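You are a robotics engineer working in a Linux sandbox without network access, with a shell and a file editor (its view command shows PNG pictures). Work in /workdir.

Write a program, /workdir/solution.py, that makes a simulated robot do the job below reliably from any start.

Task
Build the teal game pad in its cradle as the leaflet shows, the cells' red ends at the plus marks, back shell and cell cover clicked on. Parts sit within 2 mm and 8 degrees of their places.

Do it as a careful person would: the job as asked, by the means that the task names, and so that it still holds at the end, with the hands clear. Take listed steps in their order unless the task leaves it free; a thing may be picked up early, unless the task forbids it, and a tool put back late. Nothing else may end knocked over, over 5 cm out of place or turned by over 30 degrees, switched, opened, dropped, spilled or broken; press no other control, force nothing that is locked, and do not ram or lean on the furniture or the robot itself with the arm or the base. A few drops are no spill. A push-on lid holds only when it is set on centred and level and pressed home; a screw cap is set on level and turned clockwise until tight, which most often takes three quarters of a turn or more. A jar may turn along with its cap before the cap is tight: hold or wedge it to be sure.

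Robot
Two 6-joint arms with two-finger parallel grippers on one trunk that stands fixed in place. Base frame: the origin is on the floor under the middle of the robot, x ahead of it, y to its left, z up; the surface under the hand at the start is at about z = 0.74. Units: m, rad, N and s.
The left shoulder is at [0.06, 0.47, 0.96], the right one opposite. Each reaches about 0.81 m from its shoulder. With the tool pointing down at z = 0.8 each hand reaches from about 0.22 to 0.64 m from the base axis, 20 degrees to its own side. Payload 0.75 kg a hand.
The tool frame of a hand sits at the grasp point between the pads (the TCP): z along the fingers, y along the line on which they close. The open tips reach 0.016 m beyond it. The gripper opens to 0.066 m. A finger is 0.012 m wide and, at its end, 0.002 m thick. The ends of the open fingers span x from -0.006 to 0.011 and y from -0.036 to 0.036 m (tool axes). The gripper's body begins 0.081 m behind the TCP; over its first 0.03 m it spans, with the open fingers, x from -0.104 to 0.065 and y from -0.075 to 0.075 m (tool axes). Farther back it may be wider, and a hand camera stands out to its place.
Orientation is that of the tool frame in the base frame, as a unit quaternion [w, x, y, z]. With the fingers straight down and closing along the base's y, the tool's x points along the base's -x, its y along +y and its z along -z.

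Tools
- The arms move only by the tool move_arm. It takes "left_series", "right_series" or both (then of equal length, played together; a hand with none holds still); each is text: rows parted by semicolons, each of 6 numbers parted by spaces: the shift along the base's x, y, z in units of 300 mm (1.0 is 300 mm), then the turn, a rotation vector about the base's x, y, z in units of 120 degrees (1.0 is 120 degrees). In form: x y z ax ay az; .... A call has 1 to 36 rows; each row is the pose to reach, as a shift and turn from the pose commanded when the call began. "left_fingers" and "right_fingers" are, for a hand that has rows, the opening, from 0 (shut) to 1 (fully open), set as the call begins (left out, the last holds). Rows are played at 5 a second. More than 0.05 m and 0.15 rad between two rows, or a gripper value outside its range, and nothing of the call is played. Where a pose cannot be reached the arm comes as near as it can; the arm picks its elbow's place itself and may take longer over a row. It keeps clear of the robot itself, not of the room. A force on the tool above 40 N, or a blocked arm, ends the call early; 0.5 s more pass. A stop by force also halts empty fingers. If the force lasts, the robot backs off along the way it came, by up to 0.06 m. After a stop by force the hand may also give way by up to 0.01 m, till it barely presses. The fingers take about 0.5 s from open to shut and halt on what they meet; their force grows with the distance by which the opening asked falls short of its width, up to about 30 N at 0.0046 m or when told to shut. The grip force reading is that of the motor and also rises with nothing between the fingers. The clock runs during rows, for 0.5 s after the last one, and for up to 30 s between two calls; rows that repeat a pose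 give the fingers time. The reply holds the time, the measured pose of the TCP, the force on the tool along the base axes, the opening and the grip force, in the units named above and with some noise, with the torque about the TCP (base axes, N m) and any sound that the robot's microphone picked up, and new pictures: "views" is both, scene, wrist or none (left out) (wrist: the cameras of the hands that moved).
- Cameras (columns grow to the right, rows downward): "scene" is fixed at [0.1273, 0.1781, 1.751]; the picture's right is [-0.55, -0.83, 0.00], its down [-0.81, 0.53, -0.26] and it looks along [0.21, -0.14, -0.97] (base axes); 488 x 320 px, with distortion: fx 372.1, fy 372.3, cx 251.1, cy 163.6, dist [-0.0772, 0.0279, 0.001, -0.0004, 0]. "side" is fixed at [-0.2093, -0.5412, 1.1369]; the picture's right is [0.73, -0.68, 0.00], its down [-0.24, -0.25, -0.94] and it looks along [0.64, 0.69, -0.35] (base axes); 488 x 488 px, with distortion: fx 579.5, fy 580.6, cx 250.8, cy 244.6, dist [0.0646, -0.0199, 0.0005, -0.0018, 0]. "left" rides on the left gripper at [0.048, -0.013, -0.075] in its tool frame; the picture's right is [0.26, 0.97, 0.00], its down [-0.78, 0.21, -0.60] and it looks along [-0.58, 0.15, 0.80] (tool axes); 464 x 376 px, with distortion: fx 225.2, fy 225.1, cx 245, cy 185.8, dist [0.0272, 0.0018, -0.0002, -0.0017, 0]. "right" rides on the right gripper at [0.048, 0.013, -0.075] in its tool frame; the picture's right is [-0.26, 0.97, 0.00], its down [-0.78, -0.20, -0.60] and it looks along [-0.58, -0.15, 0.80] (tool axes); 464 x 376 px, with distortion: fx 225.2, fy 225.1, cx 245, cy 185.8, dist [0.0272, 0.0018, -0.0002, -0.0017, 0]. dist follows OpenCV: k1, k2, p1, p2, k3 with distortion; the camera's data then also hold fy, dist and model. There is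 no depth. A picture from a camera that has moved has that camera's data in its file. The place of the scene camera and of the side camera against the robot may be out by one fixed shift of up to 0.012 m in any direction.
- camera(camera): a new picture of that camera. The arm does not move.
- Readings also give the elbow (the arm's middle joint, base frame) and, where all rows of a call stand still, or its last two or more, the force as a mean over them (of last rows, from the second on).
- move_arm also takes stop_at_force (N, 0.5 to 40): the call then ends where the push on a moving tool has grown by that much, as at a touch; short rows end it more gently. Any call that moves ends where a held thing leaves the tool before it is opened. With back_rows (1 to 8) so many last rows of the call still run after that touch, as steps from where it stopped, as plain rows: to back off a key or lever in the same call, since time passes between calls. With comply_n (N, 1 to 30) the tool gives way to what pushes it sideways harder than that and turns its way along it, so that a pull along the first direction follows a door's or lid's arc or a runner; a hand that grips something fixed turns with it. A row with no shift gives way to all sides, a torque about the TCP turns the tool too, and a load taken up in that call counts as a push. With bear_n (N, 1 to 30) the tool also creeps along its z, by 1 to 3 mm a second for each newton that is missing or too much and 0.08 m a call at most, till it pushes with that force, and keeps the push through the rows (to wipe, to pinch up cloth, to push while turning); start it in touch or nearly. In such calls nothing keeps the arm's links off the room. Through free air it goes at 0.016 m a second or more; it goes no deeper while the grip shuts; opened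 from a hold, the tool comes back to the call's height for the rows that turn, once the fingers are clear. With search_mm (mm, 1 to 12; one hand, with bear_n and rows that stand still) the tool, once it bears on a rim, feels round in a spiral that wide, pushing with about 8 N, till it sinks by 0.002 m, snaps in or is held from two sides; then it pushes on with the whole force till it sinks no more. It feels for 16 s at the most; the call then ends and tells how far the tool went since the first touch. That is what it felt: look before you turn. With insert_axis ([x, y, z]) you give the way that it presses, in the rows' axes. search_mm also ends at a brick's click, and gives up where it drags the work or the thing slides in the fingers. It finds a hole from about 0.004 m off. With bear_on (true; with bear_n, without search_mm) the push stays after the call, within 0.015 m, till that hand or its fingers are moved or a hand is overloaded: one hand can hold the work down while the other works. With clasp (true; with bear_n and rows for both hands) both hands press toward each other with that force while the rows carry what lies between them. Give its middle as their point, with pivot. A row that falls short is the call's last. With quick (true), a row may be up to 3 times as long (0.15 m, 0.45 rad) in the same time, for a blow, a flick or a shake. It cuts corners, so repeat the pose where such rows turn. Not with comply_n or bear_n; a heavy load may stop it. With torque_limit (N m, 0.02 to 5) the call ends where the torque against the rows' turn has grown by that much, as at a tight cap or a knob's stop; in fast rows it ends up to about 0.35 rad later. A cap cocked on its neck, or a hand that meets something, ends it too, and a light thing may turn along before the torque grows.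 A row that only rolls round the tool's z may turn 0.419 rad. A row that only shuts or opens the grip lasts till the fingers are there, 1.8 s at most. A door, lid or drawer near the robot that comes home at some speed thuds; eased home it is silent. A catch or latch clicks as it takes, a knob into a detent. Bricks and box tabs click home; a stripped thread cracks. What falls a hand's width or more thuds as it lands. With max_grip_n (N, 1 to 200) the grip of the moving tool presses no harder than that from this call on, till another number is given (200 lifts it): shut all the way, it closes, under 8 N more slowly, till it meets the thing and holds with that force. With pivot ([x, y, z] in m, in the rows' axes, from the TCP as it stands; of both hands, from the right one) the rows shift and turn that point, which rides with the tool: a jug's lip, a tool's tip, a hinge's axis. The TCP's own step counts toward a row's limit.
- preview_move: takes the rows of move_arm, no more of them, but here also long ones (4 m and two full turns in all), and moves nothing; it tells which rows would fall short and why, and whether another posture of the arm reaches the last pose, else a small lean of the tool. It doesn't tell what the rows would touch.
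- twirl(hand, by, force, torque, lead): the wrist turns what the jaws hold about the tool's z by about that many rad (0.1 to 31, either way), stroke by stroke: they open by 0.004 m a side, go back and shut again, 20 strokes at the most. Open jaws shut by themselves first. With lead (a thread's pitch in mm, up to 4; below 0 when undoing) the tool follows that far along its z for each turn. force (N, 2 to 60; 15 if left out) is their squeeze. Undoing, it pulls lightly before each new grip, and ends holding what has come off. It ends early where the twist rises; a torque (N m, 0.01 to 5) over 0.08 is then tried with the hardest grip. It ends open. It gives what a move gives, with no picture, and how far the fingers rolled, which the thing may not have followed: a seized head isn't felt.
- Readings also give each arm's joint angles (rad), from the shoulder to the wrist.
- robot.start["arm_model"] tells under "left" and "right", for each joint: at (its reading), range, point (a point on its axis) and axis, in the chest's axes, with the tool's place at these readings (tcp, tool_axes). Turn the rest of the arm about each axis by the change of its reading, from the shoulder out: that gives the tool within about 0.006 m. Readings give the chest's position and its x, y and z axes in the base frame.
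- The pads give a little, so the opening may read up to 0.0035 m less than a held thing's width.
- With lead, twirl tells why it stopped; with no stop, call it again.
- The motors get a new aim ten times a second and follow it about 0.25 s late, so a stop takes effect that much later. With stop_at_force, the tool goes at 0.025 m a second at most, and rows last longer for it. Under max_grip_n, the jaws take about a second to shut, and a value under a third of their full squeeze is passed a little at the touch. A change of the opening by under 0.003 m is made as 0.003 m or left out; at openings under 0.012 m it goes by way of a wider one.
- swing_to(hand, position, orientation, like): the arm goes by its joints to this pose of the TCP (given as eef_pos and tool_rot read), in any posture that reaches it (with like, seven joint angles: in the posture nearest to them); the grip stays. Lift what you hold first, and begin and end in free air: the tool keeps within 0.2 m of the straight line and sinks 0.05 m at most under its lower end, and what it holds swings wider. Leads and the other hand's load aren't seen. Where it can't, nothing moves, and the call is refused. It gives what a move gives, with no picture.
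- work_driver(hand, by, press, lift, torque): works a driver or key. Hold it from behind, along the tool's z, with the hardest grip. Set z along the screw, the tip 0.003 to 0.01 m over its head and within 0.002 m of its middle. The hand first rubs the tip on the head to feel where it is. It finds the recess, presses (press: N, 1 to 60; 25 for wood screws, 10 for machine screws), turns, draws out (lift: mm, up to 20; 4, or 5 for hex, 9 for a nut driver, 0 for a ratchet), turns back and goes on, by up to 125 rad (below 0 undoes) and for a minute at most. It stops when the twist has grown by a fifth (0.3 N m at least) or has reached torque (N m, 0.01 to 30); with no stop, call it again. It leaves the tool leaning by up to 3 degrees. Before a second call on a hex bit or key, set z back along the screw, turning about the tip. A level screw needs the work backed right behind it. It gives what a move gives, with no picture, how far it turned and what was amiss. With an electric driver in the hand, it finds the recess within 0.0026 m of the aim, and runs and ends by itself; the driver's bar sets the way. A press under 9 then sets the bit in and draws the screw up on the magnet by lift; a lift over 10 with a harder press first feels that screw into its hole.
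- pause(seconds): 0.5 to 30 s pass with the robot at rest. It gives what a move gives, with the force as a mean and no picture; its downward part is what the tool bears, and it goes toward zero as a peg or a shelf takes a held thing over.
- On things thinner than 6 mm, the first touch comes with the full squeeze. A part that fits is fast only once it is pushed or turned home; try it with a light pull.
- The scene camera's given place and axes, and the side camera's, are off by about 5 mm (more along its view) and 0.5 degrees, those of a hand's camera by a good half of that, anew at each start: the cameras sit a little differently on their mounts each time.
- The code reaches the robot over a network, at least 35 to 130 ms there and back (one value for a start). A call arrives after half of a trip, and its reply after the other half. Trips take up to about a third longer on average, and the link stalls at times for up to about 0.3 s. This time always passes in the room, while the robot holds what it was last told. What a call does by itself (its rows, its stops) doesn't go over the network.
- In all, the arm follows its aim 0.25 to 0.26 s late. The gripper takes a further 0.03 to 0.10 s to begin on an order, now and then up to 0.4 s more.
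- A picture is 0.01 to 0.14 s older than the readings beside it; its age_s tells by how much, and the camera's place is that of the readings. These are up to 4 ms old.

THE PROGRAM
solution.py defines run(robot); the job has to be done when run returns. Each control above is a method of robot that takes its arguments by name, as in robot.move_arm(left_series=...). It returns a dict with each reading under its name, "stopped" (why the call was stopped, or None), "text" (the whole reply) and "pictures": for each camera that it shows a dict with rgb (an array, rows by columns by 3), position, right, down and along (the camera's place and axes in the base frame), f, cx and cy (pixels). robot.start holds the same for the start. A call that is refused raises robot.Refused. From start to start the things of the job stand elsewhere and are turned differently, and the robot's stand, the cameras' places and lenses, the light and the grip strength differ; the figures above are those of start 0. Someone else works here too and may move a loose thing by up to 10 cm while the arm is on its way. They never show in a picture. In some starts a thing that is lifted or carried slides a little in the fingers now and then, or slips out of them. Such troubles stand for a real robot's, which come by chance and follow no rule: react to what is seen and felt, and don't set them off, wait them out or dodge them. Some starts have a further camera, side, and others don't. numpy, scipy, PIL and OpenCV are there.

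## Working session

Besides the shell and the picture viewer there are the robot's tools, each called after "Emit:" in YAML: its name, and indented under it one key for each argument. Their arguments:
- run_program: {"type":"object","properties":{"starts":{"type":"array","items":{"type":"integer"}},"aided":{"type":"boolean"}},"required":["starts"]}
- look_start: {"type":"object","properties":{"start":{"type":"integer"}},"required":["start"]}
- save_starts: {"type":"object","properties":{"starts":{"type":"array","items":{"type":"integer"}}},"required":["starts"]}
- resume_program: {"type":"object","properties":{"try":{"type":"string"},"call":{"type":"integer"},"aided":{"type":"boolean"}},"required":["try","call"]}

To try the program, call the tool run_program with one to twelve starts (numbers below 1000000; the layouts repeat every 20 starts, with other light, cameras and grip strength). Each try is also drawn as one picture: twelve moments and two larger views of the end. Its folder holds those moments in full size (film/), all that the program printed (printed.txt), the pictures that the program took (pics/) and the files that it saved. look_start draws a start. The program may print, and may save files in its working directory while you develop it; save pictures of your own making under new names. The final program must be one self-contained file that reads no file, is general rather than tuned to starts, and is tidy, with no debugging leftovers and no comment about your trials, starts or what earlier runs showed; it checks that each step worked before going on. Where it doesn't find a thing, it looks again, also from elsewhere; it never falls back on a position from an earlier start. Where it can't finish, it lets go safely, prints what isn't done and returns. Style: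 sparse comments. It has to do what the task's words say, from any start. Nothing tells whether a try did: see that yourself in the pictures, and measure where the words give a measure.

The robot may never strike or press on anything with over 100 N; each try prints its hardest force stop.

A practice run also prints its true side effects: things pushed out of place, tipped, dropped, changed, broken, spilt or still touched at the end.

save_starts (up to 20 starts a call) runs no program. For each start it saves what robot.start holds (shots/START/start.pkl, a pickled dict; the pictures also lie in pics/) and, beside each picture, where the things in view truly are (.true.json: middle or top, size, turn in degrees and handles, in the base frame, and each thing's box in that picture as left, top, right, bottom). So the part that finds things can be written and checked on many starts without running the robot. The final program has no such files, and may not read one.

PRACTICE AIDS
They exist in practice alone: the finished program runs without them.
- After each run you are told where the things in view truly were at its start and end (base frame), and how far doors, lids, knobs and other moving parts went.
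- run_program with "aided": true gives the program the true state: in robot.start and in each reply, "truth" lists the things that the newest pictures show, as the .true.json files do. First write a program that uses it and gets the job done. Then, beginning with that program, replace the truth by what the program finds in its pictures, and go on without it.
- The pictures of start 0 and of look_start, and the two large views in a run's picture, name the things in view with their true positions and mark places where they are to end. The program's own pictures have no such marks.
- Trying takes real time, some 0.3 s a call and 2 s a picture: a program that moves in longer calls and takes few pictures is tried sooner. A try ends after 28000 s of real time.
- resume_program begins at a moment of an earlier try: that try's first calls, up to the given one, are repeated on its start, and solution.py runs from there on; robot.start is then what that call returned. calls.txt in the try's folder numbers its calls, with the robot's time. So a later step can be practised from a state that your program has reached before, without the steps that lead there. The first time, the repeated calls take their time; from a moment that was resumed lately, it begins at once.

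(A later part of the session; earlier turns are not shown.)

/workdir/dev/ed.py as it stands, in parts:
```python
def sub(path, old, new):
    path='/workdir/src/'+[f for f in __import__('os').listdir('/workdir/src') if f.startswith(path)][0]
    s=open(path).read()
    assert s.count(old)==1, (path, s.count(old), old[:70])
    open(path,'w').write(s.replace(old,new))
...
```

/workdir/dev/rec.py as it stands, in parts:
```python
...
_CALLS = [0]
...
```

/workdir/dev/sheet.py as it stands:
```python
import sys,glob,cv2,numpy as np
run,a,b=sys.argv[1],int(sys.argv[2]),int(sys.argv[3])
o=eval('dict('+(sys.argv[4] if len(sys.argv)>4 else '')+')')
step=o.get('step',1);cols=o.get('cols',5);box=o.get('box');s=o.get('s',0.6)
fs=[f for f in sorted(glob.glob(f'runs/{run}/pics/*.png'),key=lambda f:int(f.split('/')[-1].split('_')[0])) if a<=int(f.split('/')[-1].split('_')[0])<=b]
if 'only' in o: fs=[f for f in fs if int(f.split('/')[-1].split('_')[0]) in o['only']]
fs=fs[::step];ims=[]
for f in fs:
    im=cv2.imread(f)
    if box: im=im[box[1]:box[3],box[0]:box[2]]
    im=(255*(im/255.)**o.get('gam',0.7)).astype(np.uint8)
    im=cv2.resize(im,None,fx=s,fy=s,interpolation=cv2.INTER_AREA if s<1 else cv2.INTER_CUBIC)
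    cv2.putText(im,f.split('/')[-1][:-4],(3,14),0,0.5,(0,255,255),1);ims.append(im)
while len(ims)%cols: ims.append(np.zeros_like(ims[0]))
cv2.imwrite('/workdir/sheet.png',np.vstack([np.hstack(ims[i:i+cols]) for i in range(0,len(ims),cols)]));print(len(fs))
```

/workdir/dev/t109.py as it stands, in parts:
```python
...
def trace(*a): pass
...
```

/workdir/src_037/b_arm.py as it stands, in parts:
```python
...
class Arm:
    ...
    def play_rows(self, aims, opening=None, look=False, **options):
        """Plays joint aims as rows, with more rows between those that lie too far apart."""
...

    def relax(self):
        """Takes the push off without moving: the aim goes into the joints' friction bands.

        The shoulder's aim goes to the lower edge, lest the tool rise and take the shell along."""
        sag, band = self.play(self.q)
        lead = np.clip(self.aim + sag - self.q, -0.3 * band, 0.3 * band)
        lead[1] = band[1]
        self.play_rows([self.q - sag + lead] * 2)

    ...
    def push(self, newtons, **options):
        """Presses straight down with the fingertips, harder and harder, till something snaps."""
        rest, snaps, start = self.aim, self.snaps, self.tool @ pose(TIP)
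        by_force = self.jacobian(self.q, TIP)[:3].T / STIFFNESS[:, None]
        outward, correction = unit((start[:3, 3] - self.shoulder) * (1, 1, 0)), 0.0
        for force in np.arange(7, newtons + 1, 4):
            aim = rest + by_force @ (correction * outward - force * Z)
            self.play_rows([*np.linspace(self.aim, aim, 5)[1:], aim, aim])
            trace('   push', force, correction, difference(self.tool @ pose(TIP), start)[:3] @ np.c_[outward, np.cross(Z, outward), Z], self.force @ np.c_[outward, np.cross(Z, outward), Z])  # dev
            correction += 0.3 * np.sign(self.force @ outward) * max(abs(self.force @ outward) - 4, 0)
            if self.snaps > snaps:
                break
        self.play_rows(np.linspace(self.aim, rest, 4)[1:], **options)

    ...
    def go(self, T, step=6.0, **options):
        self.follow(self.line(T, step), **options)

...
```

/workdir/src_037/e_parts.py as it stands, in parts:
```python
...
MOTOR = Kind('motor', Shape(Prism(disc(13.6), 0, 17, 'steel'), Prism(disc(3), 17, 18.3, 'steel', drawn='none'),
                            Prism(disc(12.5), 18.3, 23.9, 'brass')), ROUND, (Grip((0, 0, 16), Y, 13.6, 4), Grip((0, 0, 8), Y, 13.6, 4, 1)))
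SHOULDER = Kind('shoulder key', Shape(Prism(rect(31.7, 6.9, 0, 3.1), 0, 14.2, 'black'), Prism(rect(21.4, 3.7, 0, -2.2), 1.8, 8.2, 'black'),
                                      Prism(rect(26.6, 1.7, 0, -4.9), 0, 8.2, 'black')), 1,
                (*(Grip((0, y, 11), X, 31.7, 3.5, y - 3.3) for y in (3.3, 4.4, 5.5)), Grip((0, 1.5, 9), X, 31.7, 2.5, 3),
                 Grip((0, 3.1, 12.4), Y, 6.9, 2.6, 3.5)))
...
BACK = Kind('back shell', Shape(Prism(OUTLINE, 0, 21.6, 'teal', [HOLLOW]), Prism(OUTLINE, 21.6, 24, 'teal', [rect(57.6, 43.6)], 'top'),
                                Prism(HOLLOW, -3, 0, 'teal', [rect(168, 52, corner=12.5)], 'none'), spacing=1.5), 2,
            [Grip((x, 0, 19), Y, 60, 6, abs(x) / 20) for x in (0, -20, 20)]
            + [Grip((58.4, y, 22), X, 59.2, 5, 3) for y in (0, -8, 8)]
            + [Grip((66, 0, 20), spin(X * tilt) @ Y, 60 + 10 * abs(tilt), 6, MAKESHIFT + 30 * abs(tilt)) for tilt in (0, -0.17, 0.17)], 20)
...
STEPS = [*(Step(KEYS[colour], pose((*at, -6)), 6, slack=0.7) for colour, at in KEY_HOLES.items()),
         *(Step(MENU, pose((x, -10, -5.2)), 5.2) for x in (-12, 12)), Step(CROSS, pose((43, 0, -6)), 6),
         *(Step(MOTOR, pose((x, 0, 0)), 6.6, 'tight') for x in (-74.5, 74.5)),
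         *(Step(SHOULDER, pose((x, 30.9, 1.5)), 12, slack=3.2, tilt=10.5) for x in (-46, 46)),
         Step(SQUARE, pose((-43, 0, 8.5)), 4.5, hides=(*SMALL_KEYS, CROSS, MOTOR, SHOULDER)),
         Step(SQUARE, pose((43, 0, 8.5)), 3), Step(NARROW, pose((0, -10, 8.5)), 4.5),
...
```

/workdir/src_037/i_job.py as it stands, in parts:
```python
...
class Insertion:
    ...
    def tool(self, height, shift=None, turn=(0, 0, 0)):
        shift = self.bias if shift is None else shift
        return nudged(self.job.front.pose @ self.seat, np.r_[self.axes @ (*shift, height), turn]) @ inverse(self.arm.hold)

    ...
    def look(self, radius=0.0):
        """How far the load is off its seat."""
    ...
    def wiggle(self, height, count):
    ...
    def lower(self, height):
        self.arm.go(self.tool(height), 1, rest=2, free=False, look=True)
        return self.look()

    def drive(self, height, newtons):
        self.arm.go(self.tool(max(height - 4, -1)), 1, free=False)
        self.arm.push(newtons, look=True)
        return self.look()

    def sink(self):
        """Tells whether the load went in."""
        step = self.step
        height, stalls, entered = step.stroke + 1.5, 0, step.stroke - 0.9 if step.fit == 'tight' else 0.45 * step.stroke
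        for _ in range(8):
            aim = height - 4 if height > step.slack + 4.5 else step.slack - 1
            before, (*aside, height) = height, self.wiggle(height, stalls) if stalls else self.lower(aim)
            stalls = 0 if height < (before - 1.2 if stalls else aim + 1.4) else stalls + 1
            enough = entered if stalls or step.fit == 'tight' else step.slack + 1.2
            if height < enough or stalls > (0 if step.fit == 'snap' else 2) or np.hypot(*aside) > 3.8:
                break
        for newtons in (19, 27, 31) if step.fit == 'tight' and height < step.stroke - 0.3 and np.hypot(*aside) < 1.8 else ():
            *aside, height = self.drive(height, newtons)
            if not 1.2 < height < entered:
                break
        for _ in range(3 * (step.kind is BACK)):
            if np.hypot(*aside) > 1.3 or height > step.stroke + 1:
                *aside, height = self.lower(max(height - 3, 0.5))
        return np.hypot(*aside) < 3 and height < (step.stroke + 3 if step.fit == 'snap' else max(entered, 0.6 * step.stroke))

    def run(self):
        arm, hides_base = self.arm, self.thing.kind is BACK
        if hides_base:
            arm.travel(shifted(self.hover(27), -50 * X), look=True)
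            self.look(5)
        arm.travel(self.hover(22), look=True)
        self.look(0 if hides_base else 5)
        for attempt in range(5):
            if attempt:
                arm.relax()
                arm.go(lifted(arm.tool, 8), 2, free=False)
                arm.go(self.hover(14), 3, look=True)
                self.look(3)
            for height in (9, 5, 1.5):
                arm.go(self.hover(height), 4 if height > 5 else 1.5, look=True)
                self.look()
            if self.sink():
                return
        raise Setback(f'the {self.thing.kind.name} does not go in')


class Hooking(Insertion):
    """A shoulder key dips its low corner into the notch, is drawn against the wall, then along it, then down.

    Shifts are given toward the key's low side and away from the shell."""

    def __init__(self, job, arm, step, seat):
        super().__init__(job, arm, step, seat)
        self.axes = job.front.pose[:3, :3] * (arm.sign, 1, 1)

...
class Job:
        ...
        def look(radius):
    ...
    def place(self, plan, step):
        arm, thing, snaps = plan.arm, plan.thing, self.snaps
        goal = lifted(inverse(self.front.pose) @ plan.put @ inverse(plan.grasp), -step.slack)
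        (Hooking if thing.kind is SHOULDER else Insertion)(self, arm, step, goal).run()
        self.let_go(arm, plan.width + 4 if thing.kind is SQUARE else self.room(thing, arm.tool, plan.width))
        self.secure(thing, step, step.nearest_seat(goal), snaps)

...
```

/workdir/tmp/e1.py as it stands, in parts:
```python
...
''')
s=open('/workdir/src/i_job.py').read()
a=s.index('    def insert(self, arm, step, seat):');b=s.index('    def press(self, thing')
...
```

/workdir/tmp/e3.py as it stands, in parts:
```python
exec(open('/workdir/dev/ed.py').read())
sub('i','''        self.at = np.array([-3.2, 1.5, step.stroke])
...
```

```bash
cd /workdir && cp solution_037.py solution.py; n=$(grep -n "STEP motor" runs/038_start83/trace.txt | head -1 | cut -d: -f1); tail -n +$n runs/038_start83/trace.txt | sed -E 's/ +/ /g; s/\[ /[/g; s/ \]/]/g' | cut -c1-170 | grep -v "base\|see " | head -90
```

```text
[183] STEP motor right 2.73 seat lean 23.71 24.01 [410.53 -307.27 751.8] width 13.6 True at [-1.63 0. 12.35]
[188] gap 12.7 13.6 32.8 miss [-0.01 0.33 -0.64 -0.15 -0.27 -0.01]
[189] held 0.81 37 [0.21 -0.52 0.02 -0.25 -0.04 -0.11]
[190] held 0.78 37 [-0.04 -0.06 -0.02 -0.04 -0.16 -0.02]
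[190] RUN motor [-0.81 1.55 25.03 -0.36 -0.54 0.06] [-5.57 0.41 0.7]
[191] held 0.81 36 [-0.05 0.01 -0.02 -0.03 -0.07 -0.01]
[191] RUN motor [-0.95 -1.03 16.64 -0.19 -0.03 0.28] [-8.18 1.49 1.]
[192] held 0.82 36 [-0.02 0.02 0. -0.03 -0.03 -0.01]
[192] RUN motor [-1.47 -0.14 10.27 -0.24 0.1 0.18] [-2.04 0.25 1.7]
[193] held 0.83 36 [-0.03 -0. -0.01 -0.02 -0.16 -0.01]
[193] RUN motor [0.29 0.22 8.5 -0.14 0.02 -0.39] [-10.17 0.59 0.6]
[194] held 0.87 33 [-0.04 0. -0.02 -0.01 -0.12 -0.]
[194] LOWER motor [0.53 0.32 5.08 0.01 0.13 -0.24] [-1.18 1.1 3.2]
[196] push 7 0.0 [0.66 -0.51 -0.25] [1.58 1.07 13.2]
[197] push 11 0.0 [0.37 0.23 -0.32] [-3.96 0.98 14.7]
[198] push 15 0.0 [0.46 0.15 -0.54] [0.61 0.52 19.1]
[199] push 19 0.0 [-2.73 -1.22 -7.85] [-2.06 -0.04 15.9]
[200] held 0.58 28 [-5.35 -0.61 -2.79 -0.26 0.21 -0.12]
[200] DRIVE motor [-7.9 -2.37 -1.87 -0.06 -0.08 0.25] [-7.83 0.6 1.2]
[203] held 0.49 36 [-0. -0.11 -0.02 -0.04 0.11 -0.02]
[203] SETBACK the motor slid in the fingers
[205] held 0.51 36 [-0.03 -0.03 -0.02 0.03 0.11 0.01]
[210] STEP motor right 2.93 seat lean 24.0 23.94 [347.69 -150.69 751.95] width 13.6 True at [1.63 0. 12.35]
[211] STEP motor right 2.94 seat lean 23.96 23.94 [338.55 -145.16 751.89] width 13.6 True at [1.63 0. 12.35]
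[216] gap 12.4 13.6 32.7 miss [-0.7 -1.32 -1.05 0.1 -0.13 -0.13]
[217] held 0.7 34 [0.06 -0.31 -0.01 -0.15 -0.14 -0.07]
[218] held 0.69 34 [-0.02 -0.04 -0.01 -0.05 0.05 -0.02]
[218] RUN motor [-0.79 -1.4 25.69 0.07 -0.14 0.05] [2.44 0.36 1.2]
[219] held 0.68 34 [-0.01 -0.03 -0. -0.02 -0.11 -0.01]
[219] RUN motor [1.17 -0.69 18.07 0.1 -0.43 -0.09] [-4.34 -0.13 1.8]
[220] held 0.68 34 [0.01 0.01 0.01 -0.03 0.04 -0.01]
[220] RUN motor [-0.82 0.13 11.34 -0.08 -0. -0.07] [-2.58 -0.35 1.6]
[221] held 0.71 34 [0.02 -0.01 0.01 -0.02 0.01 -0.01]
[221] RUN motor [-0.76 0.95 8.49 0.08 0.32 0.06] [-8.98 1.19 2.1]
[222] held 0.66 34 [-0.01 -0. -0. -0.02 0.02 -0.01]
[222] LOWER motor [0.09 0.32 7.04 0.21 -0.1 0.] [-0.64 -0.02 5.5]
[223] held 0.7 32 [-0.01 0.05 0.01 0.01 -0.07 0.]
[223] WIGGLE motor [0.28 0.26 5.91 0.1 -0.06 -0.24] [4.43 -0.45 4.2]
[224] held 0.79 32 [0.19 0.04 0.11 0.01 -0.37 0.01]
[224] WIGGLE motor [1.06 0.53 5.62 -0.29 0.02 0.19] [-11.96 -0.41 7.1]
[226] push 7 0.0 [-0.5 -0.15 -0.23] [1.13 -0.88 1.5]
[227] push 11 0.0 [-0.95 -0.36 -0.47] [-2.63 0.8 5.4]
[228] push 15 0.0 [-1.76 -0.51 -1.82] [-1.39 1.19 5.8]
[229] push 19 0.0 [-1.68 -0.53 -0.88] [5.9 0.91 10.2]
[230] held 0.69 35 [-0. -0. 0.01 -0.01 -0.05 -0.]
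[230] DRIVE motor [0.22 -0.26 4.11 0.03 -0.2 -0.12] [1.39 0.52 -1.6]
[232] push 7 0.0 [-0.25 -0.92 -1.11] [-14.48 0.77 11.5]
[233] push 11 -3.15 [-0.25 -0.92 -1.11] [-6.77 1.37 15.1]
[234] push 15 -3.97 [-0.24 -1.03 -2.85] [-3.61 0.1 15.3]
[235] push 19 -3.97 [-0.56 -1.17 -3.26] [0.01 0.92 19.1]
[236] push 23 -3.97 [-1.35 -0.31 -4.6] [-6.73 1.01 21.7]
[237] push 27 -4.79 [-1.06 -0.44 -4.75] [2.29 1.01 21.]
[238] held 0.82 31 [-0.18 -0.25 -0.12 -0.11 0.16 -0.05]
[238] DRIVE motor [-0.25 0.23 -1.02 0.2 -0.37 0.45] [-6.31 0.04 6.2]
[243] CHECK motor 0.75 [-0.36 -1.33 -1.09 -5.11 0.82 0.05] [0.88, 0.8, 0.73]
[246] CHECK motor 0.75 [-0.23 -0.62 -0.94 -2.33 0.54 0.04] [0.92, 0.78, 0.74, 0.71, 0.73]
```

```bash
cd /workdir && cat > dev/motors.py <<'E'
import re,glob,sys
import numpy as np
def vecs(l): return [np.array(v.split(),float) for v in re.findall(r'\[([-\d\. e]+)\]',l)[1:]]
for f in sorted(glob.glob('runs/0[2-9]*/trace.txt')):
    run=f.split('/')[1]
    if run<'027': continue
    out=[];on=False
    for l in open(f):
        if 'STEP' in l:
            on='motor' in l and 'seat' in l
            if on: out.append('\n   '+l.split()[0]+l.split()[3][0]+' lean%.0f'%float(l.split()[8]))
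        if not on: continue
        if 'LOWER' in l or 'WIGGLE' in l: out.append(l.split()[1][0]+'%.1f'%vecs(l)[0][2])
        if ' push ' in l:
            v=vecs(l);out.append('%s:%.0f/%.0f'%(l.split()[2],v[0][0],v[0][2])+'(%.0f)'%v[1][2] if abs(v[0][2])>1.5 else '.')
        if 'DRIVE' in l: v=vecs(l)[0];out.append('D[%.0f,%.0f,%.1f]'%tuple(v[:3]))
        if 'PRESS' in l: out.append('PRESS')
        if 'CHECK motor' in l: v=vecs(l)[0];out.append('C(z%.1f t%.0f)'%(v[2],np.hypot(v[3],v[4])))
        if 'SETBACK' in l: out.append('SB:'+l.split('SETBACK')[1].strip()[4:30])
        if 'REVIEW' in l: on=False
    if out: print(run,' '.join(out))
E
python dev/motors.py | cut -c1-260
```

```text
027_start61 
   [247]l lean18 L4.2 . 11:-0/-2(14) 15:-0/-3(14) D[-1,1,0.6] C(z1.7 t2) C(z2.2 t3) PRESS . . . 19:-1/-3(15) 23:-1/-4(15) 27:-2/-5(20) 31:-1/-5(28) 35:-1/-5(28) C(z0.1 t2) 
   [291]r lean6 L5.2 . . 15:0/-3(14) D[0,0,2.3] . . . . 23:0/-3(20) D[-0,0,-1.4] C(z0.4 t5) C(z0.2 t1)
027_start62 
   [252]l lean12 L5.2 . 11:-0/-3(13) 15:-1/-4(14) D[-0,-0,0.9] C(z1.2 t4) C(z2.0 t1) PRESS 7:-1/-2(11) 11:-0/-2(15) 15:-0/-3(14) 19:-0/-4(17) 23:-0/-4(22) 27:-0/-4(26) 31:-0/-4(32) 35:-0/-4(28) C(z0.2 t2) 
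   [292]r lean12 L5.1 7:0/-2(8) 11:-0/-4(10) 15:-1/-6(12) D[-0,0,-0.7] C(z-0.5 t3)
027_start63 
   [178]r lean24 L6.4 W4.8 7:0/-2(10) 11:0/-3(13) 15:-0/-4(15) D[-0,0,-0.1] C(z-1.1 t6) C(z-1.3 t3) 
   [203]r lean6 L5.5 . 11:-0/-2(12) 15:-1/-4(14) D[-0,-0,2.0] . . . . . D[-0,0,-0.8] C(z0.3 t1)
027_start64 
   [222]l lean6 L5.6 7:0/-4(8) 11:1/-5(17) 15:-0/-5(12) D[0,0,-0.8] C(z-0.7 t2) 
   [244]r lean6 L5.0 7:-0/-3(8) 11:-1/-5(9) 15:-0/-5(13) D[-0,-0,-0.9] C(z-0.8 t1)
027_start65 
   [285]l lean18 L4.3 7:-0/-4(8) 11:-0/-6(15) 15:1/-5(17) D[0,-0,-1.6] C(z-0.3 t6) C(z-0.4 t5) 
   [313]r lean6 L5.3 . 11:-0/-2(13) 15:-1/-5(13) D[-1,0,-0.7] C(z-0.1 t1)
027_start70 
   [302]l lean6 L4.8 . . . D[0,-0,3.4] . . 15:-0/-3(15) 19:-0/-4(17) 23:-1/-5(19) D[-0,-0,-1.4] C(z-0.5 t3) 
   [335]r lean24 L4.8 . . 15:1/-2(16) D[-0,0,1.7] . . . 19:-0/-3(18) 23:-0/-4(20) D[-0,1,-1.5] C(z-1.9 t7) C(z-1.1 t2)
028_start66 
   [234]r lean18 L4.9 . 11:-0/-3(12) 15:-0/-4(14) D[-0,0,-0.4] C(z0.3 t3) 
   [255]r lean6 L4.8 . 11:1/-2(12) 15:0/-5(12) D[-1,-0,-1.4] C(z-0.1 t3)
028_start67 
   [223]l lean6 SB:motor is not where it was 
   [228]l lean6 L5.2 . 11:-1/-3(16) 15:-1/-2(15) D[0,0,2.0] . . 15:0/-2(16) 19:1/-2(18) 23:-0/-4(19) D[-1,1,-1.1] C(z0.3 t3) 
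   [260]r lean6 L4.9 7:-0/-2(10) 11:-1/-3(11) 15:-1/-5(17) D[-0,0,-1.7] C(z-0.7 t2)
028_start81 
   [222]l lean18 L5.5 . . 15:-2/-6(13) D[-2,0,-2.3] C(z-0.4 t1) 
   [248]r lean6 L4.9 . 11:0/-2(12) 15:0/-4(16) D[1,0,1.7] . . 15:-1/-4(16) 19:-1/-3(20) 23:-1/-3(22) D[0,0,-1.3] C(z-0.0 t1)
028_start85 
   [231]l lean18 L4.4 7:0/-3(9) 11:-1/-6(11) 15:-1/-6(15) D[-0,-0,-1.5] C(z-1.3 t2) C(z-1.1 t1) 
   [255]r lean6 L5.0 . 11:1/-2(13) 15:1/-2(17) D[0,-0,2.0] . . 15:-0/-2(18) 19:-1/-3(20) 23:-0/-3(21) D[-0,-1,-1.6] C(z0.5 t2)
028_start93 
   [326]l lean6 SB:motor is not where it was 
   [337]l lean6 L3.5 . 11:-0/-2(14) 15:0/-3(15) D[0,-0,0.2] C(z0.3 t4) 
   [358]r lean24 L5.6 7:1/-2(9) 11:1/-2(14) 15:1/-4(15) D[0,0,2.9] . . . 19:1/-2(18) 23:0/-4(19) D[0,0,-1.4] C(z-1.4 t5) C(z-0.7 t1)
029_start68 
   [237]r lean18 L5.8 W4.0 . . 15:1/-2(16) 19:0/-3(18) D[0,0,0.8] C(z2.1 t3) C(z1.4 t2) PRESS . . 15:-2/-3(15) 19:-2/-3(17) 23:-2/-4(21) 27:-2/-2(29) 31:-2/-3(32) 35:-2/-3(35) C(z0.8 t5) C(z1.5 t6) PRESS . . . . . 27:-1/-2(28) 31:-1/-2(32) 35:-1/-2(32) C(z0.3 
   [303]r lean6 L4.5 . 11:0/-2(14) 15:-0/-3(15) 19:0/-4(18) D[0,0,0.5] C(z1.7 t2) C(z1.8 t2) PRESS . . . . 23:0/-2(18) 27:1/-2(26) 31:1/-2(28) 35:0/-3(35) C(z1.1 t2) C(z0.3 t0)
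029_start69 
   [254]l lean0 L4.8 7:-0/-3(8) 11:0/-4(10) 15:-0/-5(16) 19:-1/-6(19) D[-0,-0,-1.1] C(z-1.1 t2) C(z-0.3 t0) 
   [278]l lean12 L4.6 7:-0/-2(9) 11:-1/-3(14) 15:-1/-3(14) 19:-2/-6(16) D[-1,0,-1.6] C(z-0.5 t1)
029_start71 
   [269]l lean6 L5.0 . 11:1/-2(12) 15:-0/-4(16) 19:0/-4(16) D[-0,-0,0.6] C(z1.1 t1) C(z1.4 t1) PRESS . 11:-0/-2(11) . 19:-0/-2(16) 23:-1/-3(18) 27:-1/-3(27) 31:-1/-3(28) 35:-0/-2(32) C(z0.0 t1) 
   [310]r lean6 L5.7 W3.8 . 11:0/-2(13) 15:0/-3(15) 19:0/-4(16) D[-0,0,-0.6] C(z0.6 t3)
029_start72 
   [248]l lean6 L5.3 . 11:-4/-8(10) 15:-3/-7(15) 19:-3/-8(20) D[-1,0,-2.0] C(z-0.4 t2) 
   [272]r lean6 L4.6 . 11:0/-4(13) 15:0/-5(16) 19:-0/-6(16) D[-0,1,-2.2] C(z-0.5 t2)
029_start75 
   [242]l lean6 L4.9 . 11:1/-2(12) 15:1/-3(14) 19:1/-4(15) D[0,0,-0.3] C(z0.5 t3) 
   [272]r lean18 L6.0 W4.6 7:-1/-4(10) 11:0/-3(13) 15:0/-3(18) 19:-1/-5(21) D[-1,0,-0.7] C(z-1.7 t4) C(z-1.1 t3) PRESS . . . . . . . 35:-0/-2(37) C(z-0.6 t1)
029_start94 
   [284]l lean12 L4.9 . 11:2/-2(12) 15:1/-3(15) 19:0/-6(16) D[-0,0,-1.3] C(z-1.0 t5) C(z-0.6 t5) 
   [318]r lean36 L5.2 . 11:-0/-3(11) 15:0/-5(15) 19:-1/-7(16) D[-0,1,-1.8] C(z-1.9 t5) C(z-1.3 t3) PRESS . 11:-0/-2(10) . . 23:0/-2(20) 27:0/-2(25) 31:0/-2(28) 35:0/-2(33) C(z-0.3 t2)
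030_start614 
   [278]l lean12 L4.9 . 11:-0/-3(14) 15:-0/-5(15) 19:-1/-6(17) D[-0,-0,-1.1] C(z-1.1 t3) C(z-0.8 t3) 
   [304]r lean36 L5.0 7:-0/-2(10) 11:-1/-3(12) 15:-1/-3(14) 19:-1/-4(17) D[-0,0,1.1] C(z0.5 t6) C(z1.5 t4) PRESS 7:0/-2(7) 11:-0/-3(10) 15:-1/-4(15) 19:-1/-5(16) 23:-1/-5(25) 27:-2/-5(24) 31:-2/-6(28) 35:-2/-6(32) C(z0.8 t9) C(z0.9 t11) PRESS 7:1/-2(8) 11:-0/-
030_start76 
   [298]l lean6 L4.7 7:-1/-3(10) 11:-1/-6(14) 15:-1/-6(15) 19:-1/-5(19) D[-0,-0,-0.4] C(z0.5 t1) 
   [322]r lean18 L5.8 W2.3 7:0/-2(9) 11:0/-3(14) 15:0/-3(18) 19:0/-3(20) D[-1,0,-1.8] C(z-1.4 t4) C(z-0.9 t3)
030_start77 
   [279]l lean6 L6.5 W4.9 7:-1/-2(10) 11:-1/-4(12) 15:-1/-6(15) 19:-1/-6(17) D[0,-0,-0.5] C(z-0.2 t0) 
   [311]r lean18 L5.2 . 11:0/-2(12) 15:0/-4(13) 19:-0/-7(17) D[-0,0,-0.9] C(z0.1 t8) C(z-0.1 t6) PRESS 7:0/-2(8) 11:0/-2(11) 15:-0/-2(15) 19:-0/-2(20) 23:0/-2(22) . 31:-0/-2(25) . C(z-0.1 t4)
030_start78 
   [237]l lean18 L4.5 7:-0/-3(7) 11:-0/-4(13) 15:-1/-4(14) 19:-1/-4(18) D[-0,0,-0.6] C(z-1.5 t3) C(z-1.1 t3) PRESS . . . . . . . . C(z-0.8 t5) C(z-0.7 t3) 
   [293]r lean6 L3.5 7:0/-2(9) 11:-0/-4(12) 15:-0/-5(17) 19:-0/-6(19) D[-0,0,-1.2] C(z-1.1 t4) C(z-0.4 t2)
030_start79 
   [195]r lean24 L5.8 W3.5 . . 15:-0/-3(16) 19:-1/-5(16) D[-0,0,-1.2] C(z-0.5 t8) C(z-0.5 t2) 
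   [221]r lean6 L4.3 . 11:0/-3(14) 15:0/-5(14) 19:-0/-5(19) D[-0,-0,-1.7] C(z0.6 t2)
030_start80 
   [271]l lean6 L3.9 7:-0/-2(9) 11:-0/-4(10) 15:0/-4(12) 19:-1/-6(16) D[0,-1,-2.5] C(z0.1 t1) 
   [293]l lean12 L4.0 . 11:0/-2(13) 15:-1/-5(16) 19:-1/-5(18) D[-1,2,-2.2] C(z-0.9 t1) C(z-0.3 t1)
038_start83 
   [183]r lean24 L5.1 . . . 19:-3/-8(16) D[-8,-2,-1.9] SB:motor slid in the fingers 
   [210]r lean24 
   [211]r lean24 L7.0 W5.9 W5.6 . . 15:-2/-2(6) . D[0,-0,4.1] . . 15:-0/-3(15) 19:-1/-3(19) 23:-1/-5(22) 27:-1/-5(21) D[-0,0,-1.0] C(z-1.1 t5) C(z-0.9 t2)
```

```bash
cd /workdir && cat > dev/ends.py <<'E'
import sys,glob,cv2,numpy as np
ims=[]
for d in sys.argv[1:]:
    d='runs/'+d
    fs=sorted(glob.glob(d+'/pics/*.png'),key=lambda f:int(f.split('/')[-1].split('_')[0]))
    last=cv2.imread(sorted(glob.glob(d+'/film/*.png'))[-1]);w=cv2.imread(fs[-1])
    h=cv2.cvtColor(last,cv2.COLOR_BGR2HSV);m=cv2.blur((((h[...,0]>78)&(h[...,0]<95)&(h[...,1]>110)&(h[...,2]>40))*255).astype(np.uint8),(15,15))
    y,x=np.unravel_index(m.argmax(),m.shape);r=last.shape[1]//9
    y=np.clip(y,r,last.shape[0]-r);x=np.clip(x,r,last.shape[1]-r)
    a=cv2.resize(last[y-r:y+r,x-r:x+r],(260,260),interpolation=cv2.INTER_CUBIC);b=cv2.resize(w,(260,211),interpolation=cv2.INTER_AREA)
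    im=(255*(np.vstack([a,b])/255.)**0.7).astype(np.uint8);cv2.putText(im,d[5:],(3,14),0,0.5,(0,255,255),1);ims.append(im)
cv2.imwrite('sheet.png',np.hstack(ims))
E
python dev/ends.py 037_start{82,84,86,87,88}; python -c "
import cv2;print(cv2.imread('/workdir/runs/037_start83/film/11_3887s.png').shape)"
```

```text
(400, 640, 3)
```

View /workdir/sheet.png

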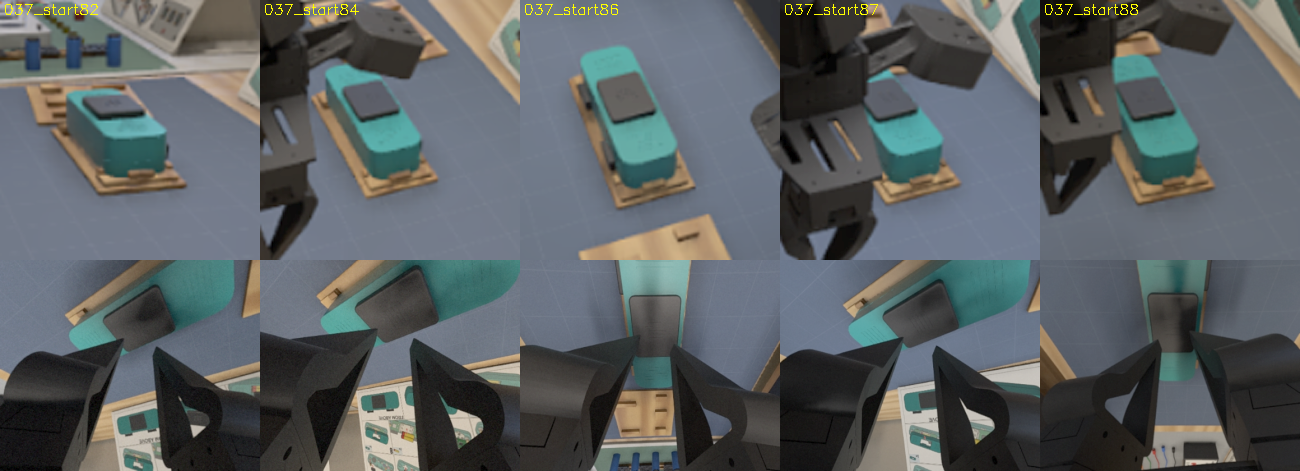

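```bash
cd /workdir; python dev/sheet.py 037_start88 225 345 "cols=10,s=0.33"
```

```text
86
```

View /workdir/sheet.png

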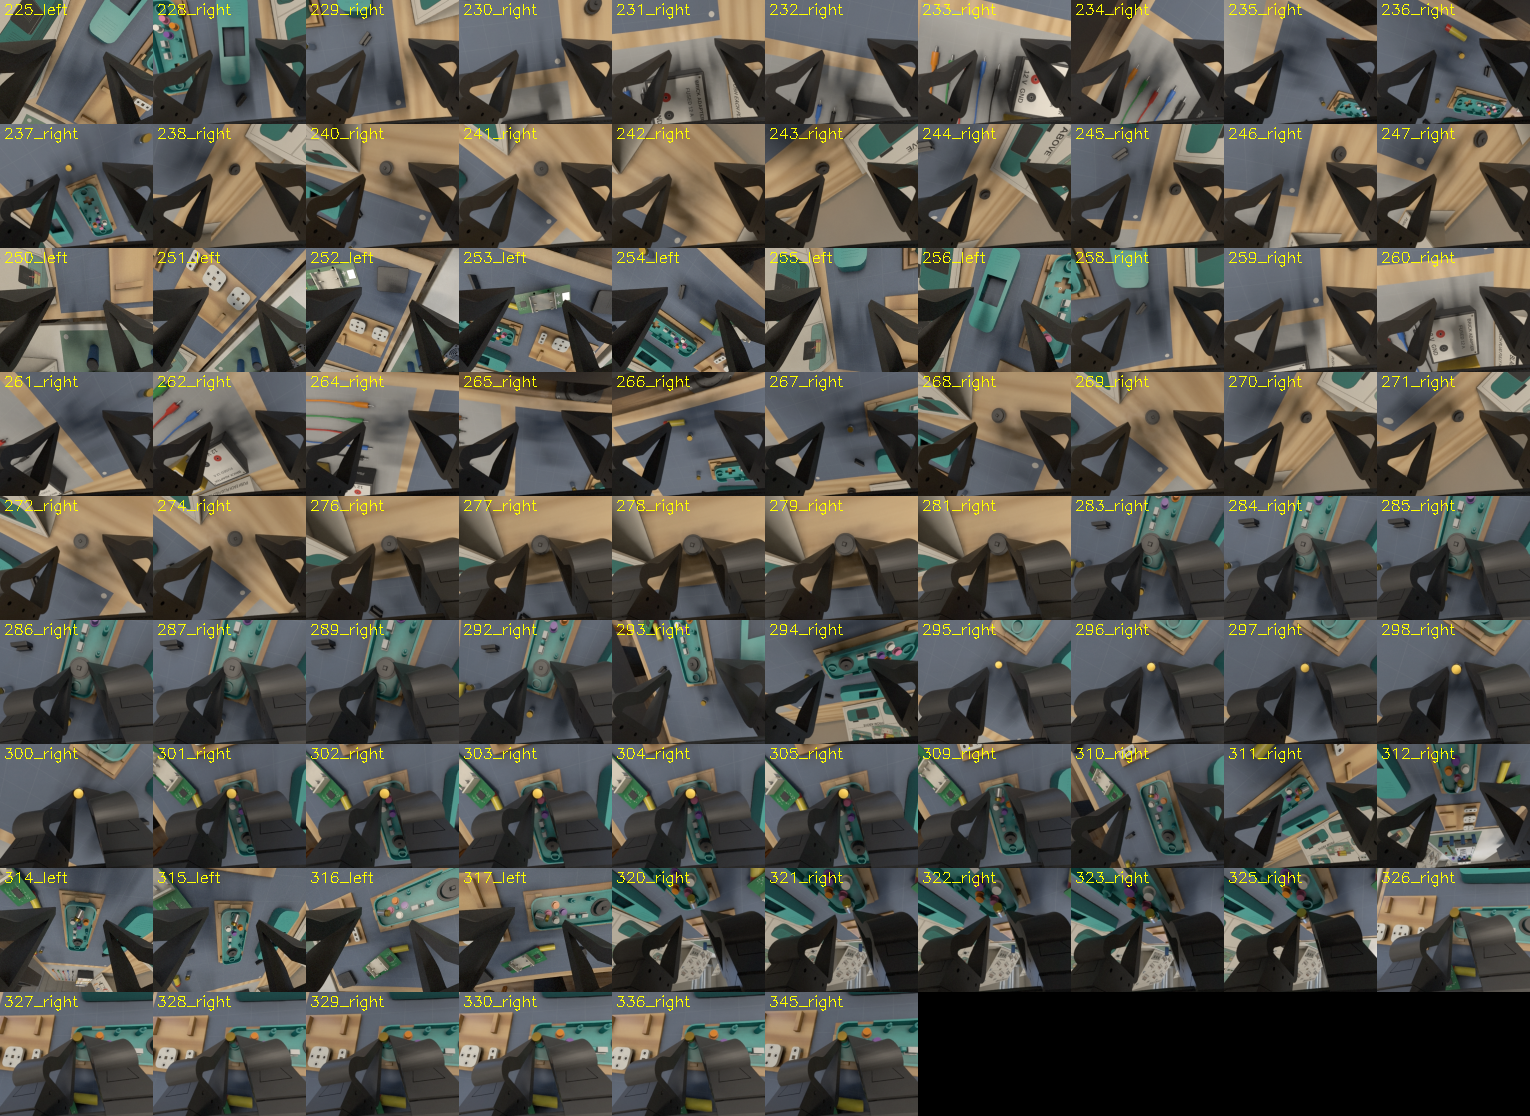

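```bash
cd /workdir && cat dev/ed.py && python - <<'E'
exec(open('dev/ed.py').read())
sub('b','''    def relax(self):''','''    def relax(self, **options):''')
sub('b','''        self.play_rows([self.q - sag + lead] * 2)''','''        self.play_rows([self.q - sag + lead] * 2, **options)''')
sub('b','''        self.play_rows(np.linspace(self.aim, rest, 4)[1:], **options)''','''        self.relax(**options)''')
sub('i','''    def drive(self, height, newtons):
        self.arm.go(self.tool(max(height - 4, -1)), 1, free=False)
        self.arm.push(newtons, look=True)
        return self.look()

''','')
s=open('src/i_job.py').read()
a=s.index('    def sink(self):\n        """Tells whether the load went in."""');b=s.index('    def run(self):')
s=s[:a]+'''    def descend(self, entered, deepest):
        """Lowers the load to the deepest height, or till it stalls below the height at which it has entered."""
        step = self.step
        height, stalls = step.stroke + 1.5, 0
        for _ in range(8):
            aim = height - 4 if height > step.slack + 4.5 else step.slack - 1
            before, (*aside, height) = height, self.wiggle(height, stalls) if stalls else self.lower(aim)
            stalls = 0 if height < (before - 1.2 if stalls else aim + 1.4) else stalls + 1
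            if height < (entered if stalls else deepest) or stalls > (0 if step.fit == 'snap' else 2) or np.hypot(*aside) > 3.8:
                break

    @property
    def aside(self):
        return np.hypot(*self.at[:2])

    def sink(self):
        """Tells whether the load went in."""
        step = self.step
        self.descend(0.45 * step.stroke, step.slack + 1.2)
        for _ in range(3 * (step.kind is BACK)):
            if self.aside > 1.3 or self.at[2] > step.stroke + 1:
                self.lower(max(self.at[2] - 3, 0.5))
        return self.aside < 3 and self.at[2] < (step.stroke + 3 if step.fit == 'snap' else 0.6 * step.stroke)

'''+s[b:]
s=s.replace('''class Hooking(Insertion):''','''class Driving(Insertion):
    """A tight part would slide in the fingers if it were pushed onto the rim, so the push stays light till it begins to sink.

    From then on it is never lifted, as the shell would come along."""

    def shove(self, newtons):
        self.arm.go(self.tool(max(self.at[2] - 4, -1)), 1, free=False)
        self.arm.push(newtons, look=True)
        return self.look()

    def enters(self):
        landed, deep = self.at[2], self.step.stroke - 2.6
        for stalls in range(3):
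            if stalls:
                self.wiggle(self.at[2], stalls)
            if (self.aside < 1.8 or self.at[2] < deep) and self.shove(15)[2] < max(landed - 1, deep + 0.4 * stalls):
                return True
        return False

    def sink(self):
        self.descend(self.step.stroke - 0.9, self.step.stroke - 0.9)
        if self.at[2] > self.step.stroke - 0.3 or not self.enters():
            return False
        for newtons, height in ((23, -0.8), (31, 0.2)):
            if self.at[2] > height:
                self.shove(newtons)
        return True


class Hooking(Insertion):''')
s=s.replace("(Hooking if thing.kind is SHOULDER else Insertion)(self, arm, step, goal).run()","{SHOULDER: Hooking, MOTOR: Driving}.get(thing.kind, Insertion)(self, arm, step, goal).run()")
s=s.replace("""            before, (*aside, height) = height, self.wiggle(height, stalls) if stalls else self.lower(aim)""","""            before, height = height, (self.wiggle(height, stalls) if stalls else self.lower(aim))[2]""").replace("or np.hypot(*aside) > 3.8:","or self.aside > 3.8:")
open('src/i_job.py','w').write(s)
E
sed -n 20,150p src/i_job.py | cut -c1-170; cat > dev/x11.py <<'E'

def skip_steps():
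    Job.open_steps = lambda self: [step for step in STEPS[7:9] if not any(thing.step is step for thing in self.things) and _CALLS[0] < 260]
E
./build.sh dev/x11.py
```

```text
def sub(path, old, new):
    path='/workdir/src/'+[f for f in __import__('os').listdir('/workdir/src') if f.startswith(path)][0]
    s=open(path).read()
    assert s.count(old)==1, (path, s.count(old), old[:70])
    open(path,'w').write(s.replace(old,new))
def between(path, start, end, new):
    path='/workdir/src/'+[f for f in __import__('os').listdir('/workdir/src') if f.startswith(path)][0]
    s=open(path).read()
    assert s.count(start)==1, (path, s.count(start), start[:70])
    a=s.index(start); b=s.index(end,a+1)
    open(path,'w').write(s[:a]+new+s[b:])
    return T, looseness(kind, T, 30, 0.5, 0.2, 10), [seen for seen in find.sightings if seen.support > 0.45]


def repose(views):
    for view in views:
        view.pose = view.arm.tool_at(view.q) @ view.arm.mount


class Insertion:
    """Steers a load into its seat by eye; where it lands on a rim, it is wiggled under a light push.

    Shifts are given outward from the arm's shoulder and across that."""

    def __init__(self, job, arm, step, seat):
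        self.job, self.arm, self.step, self.seat, self.thing = job, arm, step, seat, arm.load
        outward = unit((carry(job.front.pose, seat[:3, 3]) - arm.shoulder) * (1, 1, 0))
        self.axes, self.at = np.c_[outward, np.cross(Z, outward), Z], None
        self.bias = (-0.9 if step.kind is BACK else -0.3, 0)

    def tool(self, height, shift=None, turn=(0, 0, 0)):
        shift = self.bias if shift is None else shift
        return nudged(self.job.front.pose @ self.seat, np.r_[self.axes @ (*shift, height), turn]) @ inverse(self.arm.hold)

    def hover(self, height):
        return self.tool(self.step.stroke + height)

    def look(self, radius=0.0):
        """How far the load is off its seat."""
        if not self.job.watch_load(self.arm) and radius:
            raise Setback(f'the {self.thing.kind.name} slid in the fingers')
        self.job.watch_base(self.arm, self.step.base, radius)
        error = difference(self.thing.pose, self.job.front.pose @ self.seat)
        trace('  ' + __import__('sys')._getframe(1).f_code.co_name.upper(), self.thing.kind.name, np.r_[error[:3] @ self.axes, error[3:] * 57], self.arm.force @ self.axes
        self.at = error[:3] @ self.axes
        return self.at

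    def wiggle(self, height, count):
        kind, slack, phase = self.thing.kind, self.step.slack, np.arange(1, 33) / 32
        swell = np.sin(np.pi * phase) ** 0.6
        sways = np.c_[(-1) ** count * (1 + 0.5 * count) * np.sin(2 * np.pi * phase), (4 + count) * swell * np.sin(10 * np.pi * phase)]
        twist = 0.07 * count if kind is CROSS else min(0.05, 0.7 / kind.shape.radius) * (kind.turns != ROUND)
        turns = np.outer(twist * swell * np.sin(7 * np.pi * phase), Z)
        tools = [self.tool(max(height - drop, slack - 2), *sway) for drop, *sway in zip(1.8 + 1.7 * phase, sways, turns)]
        tools += [self.tool(max(height - drop, slack - 3), (0, 0)) for drop in (3.8, 4.4)]
        self.arm.follow(list(self.arm.joints_for(np.array(tools))), free=False, look=True)
        return self.look()

    def lower(self, height):
        self.arm.go(self.tool(height), 1, rest=2, free=False, look=True)
        return self.look()

    def descend(self, entered, deepest):
        """Lowers the load to the deepest height, or till it stalls below the height at which it has entered."""
        step = self.step
        height, stalls = step.stroke + 1.5, 0
        for _ in range(8):
            aim = height - 4 if height > step.slack + 4.5 else step.slack - 1
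            before, height = height, (self.wiggle(height, stalls) if stalls else self.lower(aim))[2]
            stalls = 0 if height < (before - 1.2 if stalls else aim + 1.4) else stalls + 1
            if height < (entered if stalls else deepest) or stalls > (0 if step.fit == 'snap' else 2) or self.aside > 3.8:
                break

    @property
    def aside(self):
        return np.hypot(*self.at[:2])

    def sink(self):
        """Tells whether the load went in."""
        step = self.step
        self.descend(0.45 * step.stroke, step.slack + 1.2)
        for _ in range(3 * (step.kind is BACK)):
            if self.aside > 1.3 or self.at[2] > step.stroke + 1:
                self.lower(max(self.at[2] - 3, 0.5))
        return self.aside < 3 and self.at[2] < (step.stroke + 3 if step.fit == 'snap' else 0.6 * step.stroke)

    def run(self):
        arm, hides_base = self.arm, self.thing.kind is BACK
        if hides_base:
            arm.travel(shifted(self.hover(27), -50 * X), look=True)
            self.look(5)
        arm.travel(self.hover(22), look=True)
        self.look(0 if hides_base else 5)
        for attempt in range(5):
            if attempt:
                arm.relax()
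                arm.go(lifted(arm.tool, 8), 2, free=False)
                arm.go(self.hover(14), 3, look=True)
                self.look(3)
            for height in (9, 5, 1.5):
                arm.go(self.hover(height), 4 if height > 5 else 1.5, look=True)
                self.look()
            if self.sink():
                return
        raise Setback(f'the {self.thing.kind.name} does not go in')


class Driving(Insertion):
    """A tight part would slide in the fingers if it were pushed onto the rim, so the push stays light till it begins to sink.

    From then on it is never lifted, as the shell would come along."""

    def shove(self, newtons):
        self.arm.go(self.tool(max(self.at[2] - 4, -1)), 1, free=False)
        self.arm.push(newtons, look=True)
        return self.look()

    def enters(self):
        landed, deep = self.at[2], self.step.stroke - 2.6
        for stalls in range(3):
            if stalls:
                self.wiggle(self.at[2], stalls)
            if (self.aside < 1.8 or self.at[2] < deep) and self.shove(15)[2] < max(landed - 1, deep + 0.4 * stalls):
                return True
        return False

    def sink(self):
        self.descend(self.step.stroke - 0.9, self.step.stroke - 0.9)
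        if self.at[2] > self.step.stroke - 0.3 or not self.enters():
            return False
        for newtons, height in ((23, -0.8), (31, 0.2)):
            if self.at[2] > height:
                self.shove(newtons)
        return True


class Hooking(Insertion):
    """A shoulder key dips its low corner into the notch, is drawn against the wall, then along it, then down.

    Shifts are given toward the key's low side and away from the shell."""

    def __init__(self, job, arm, step, seat):
```

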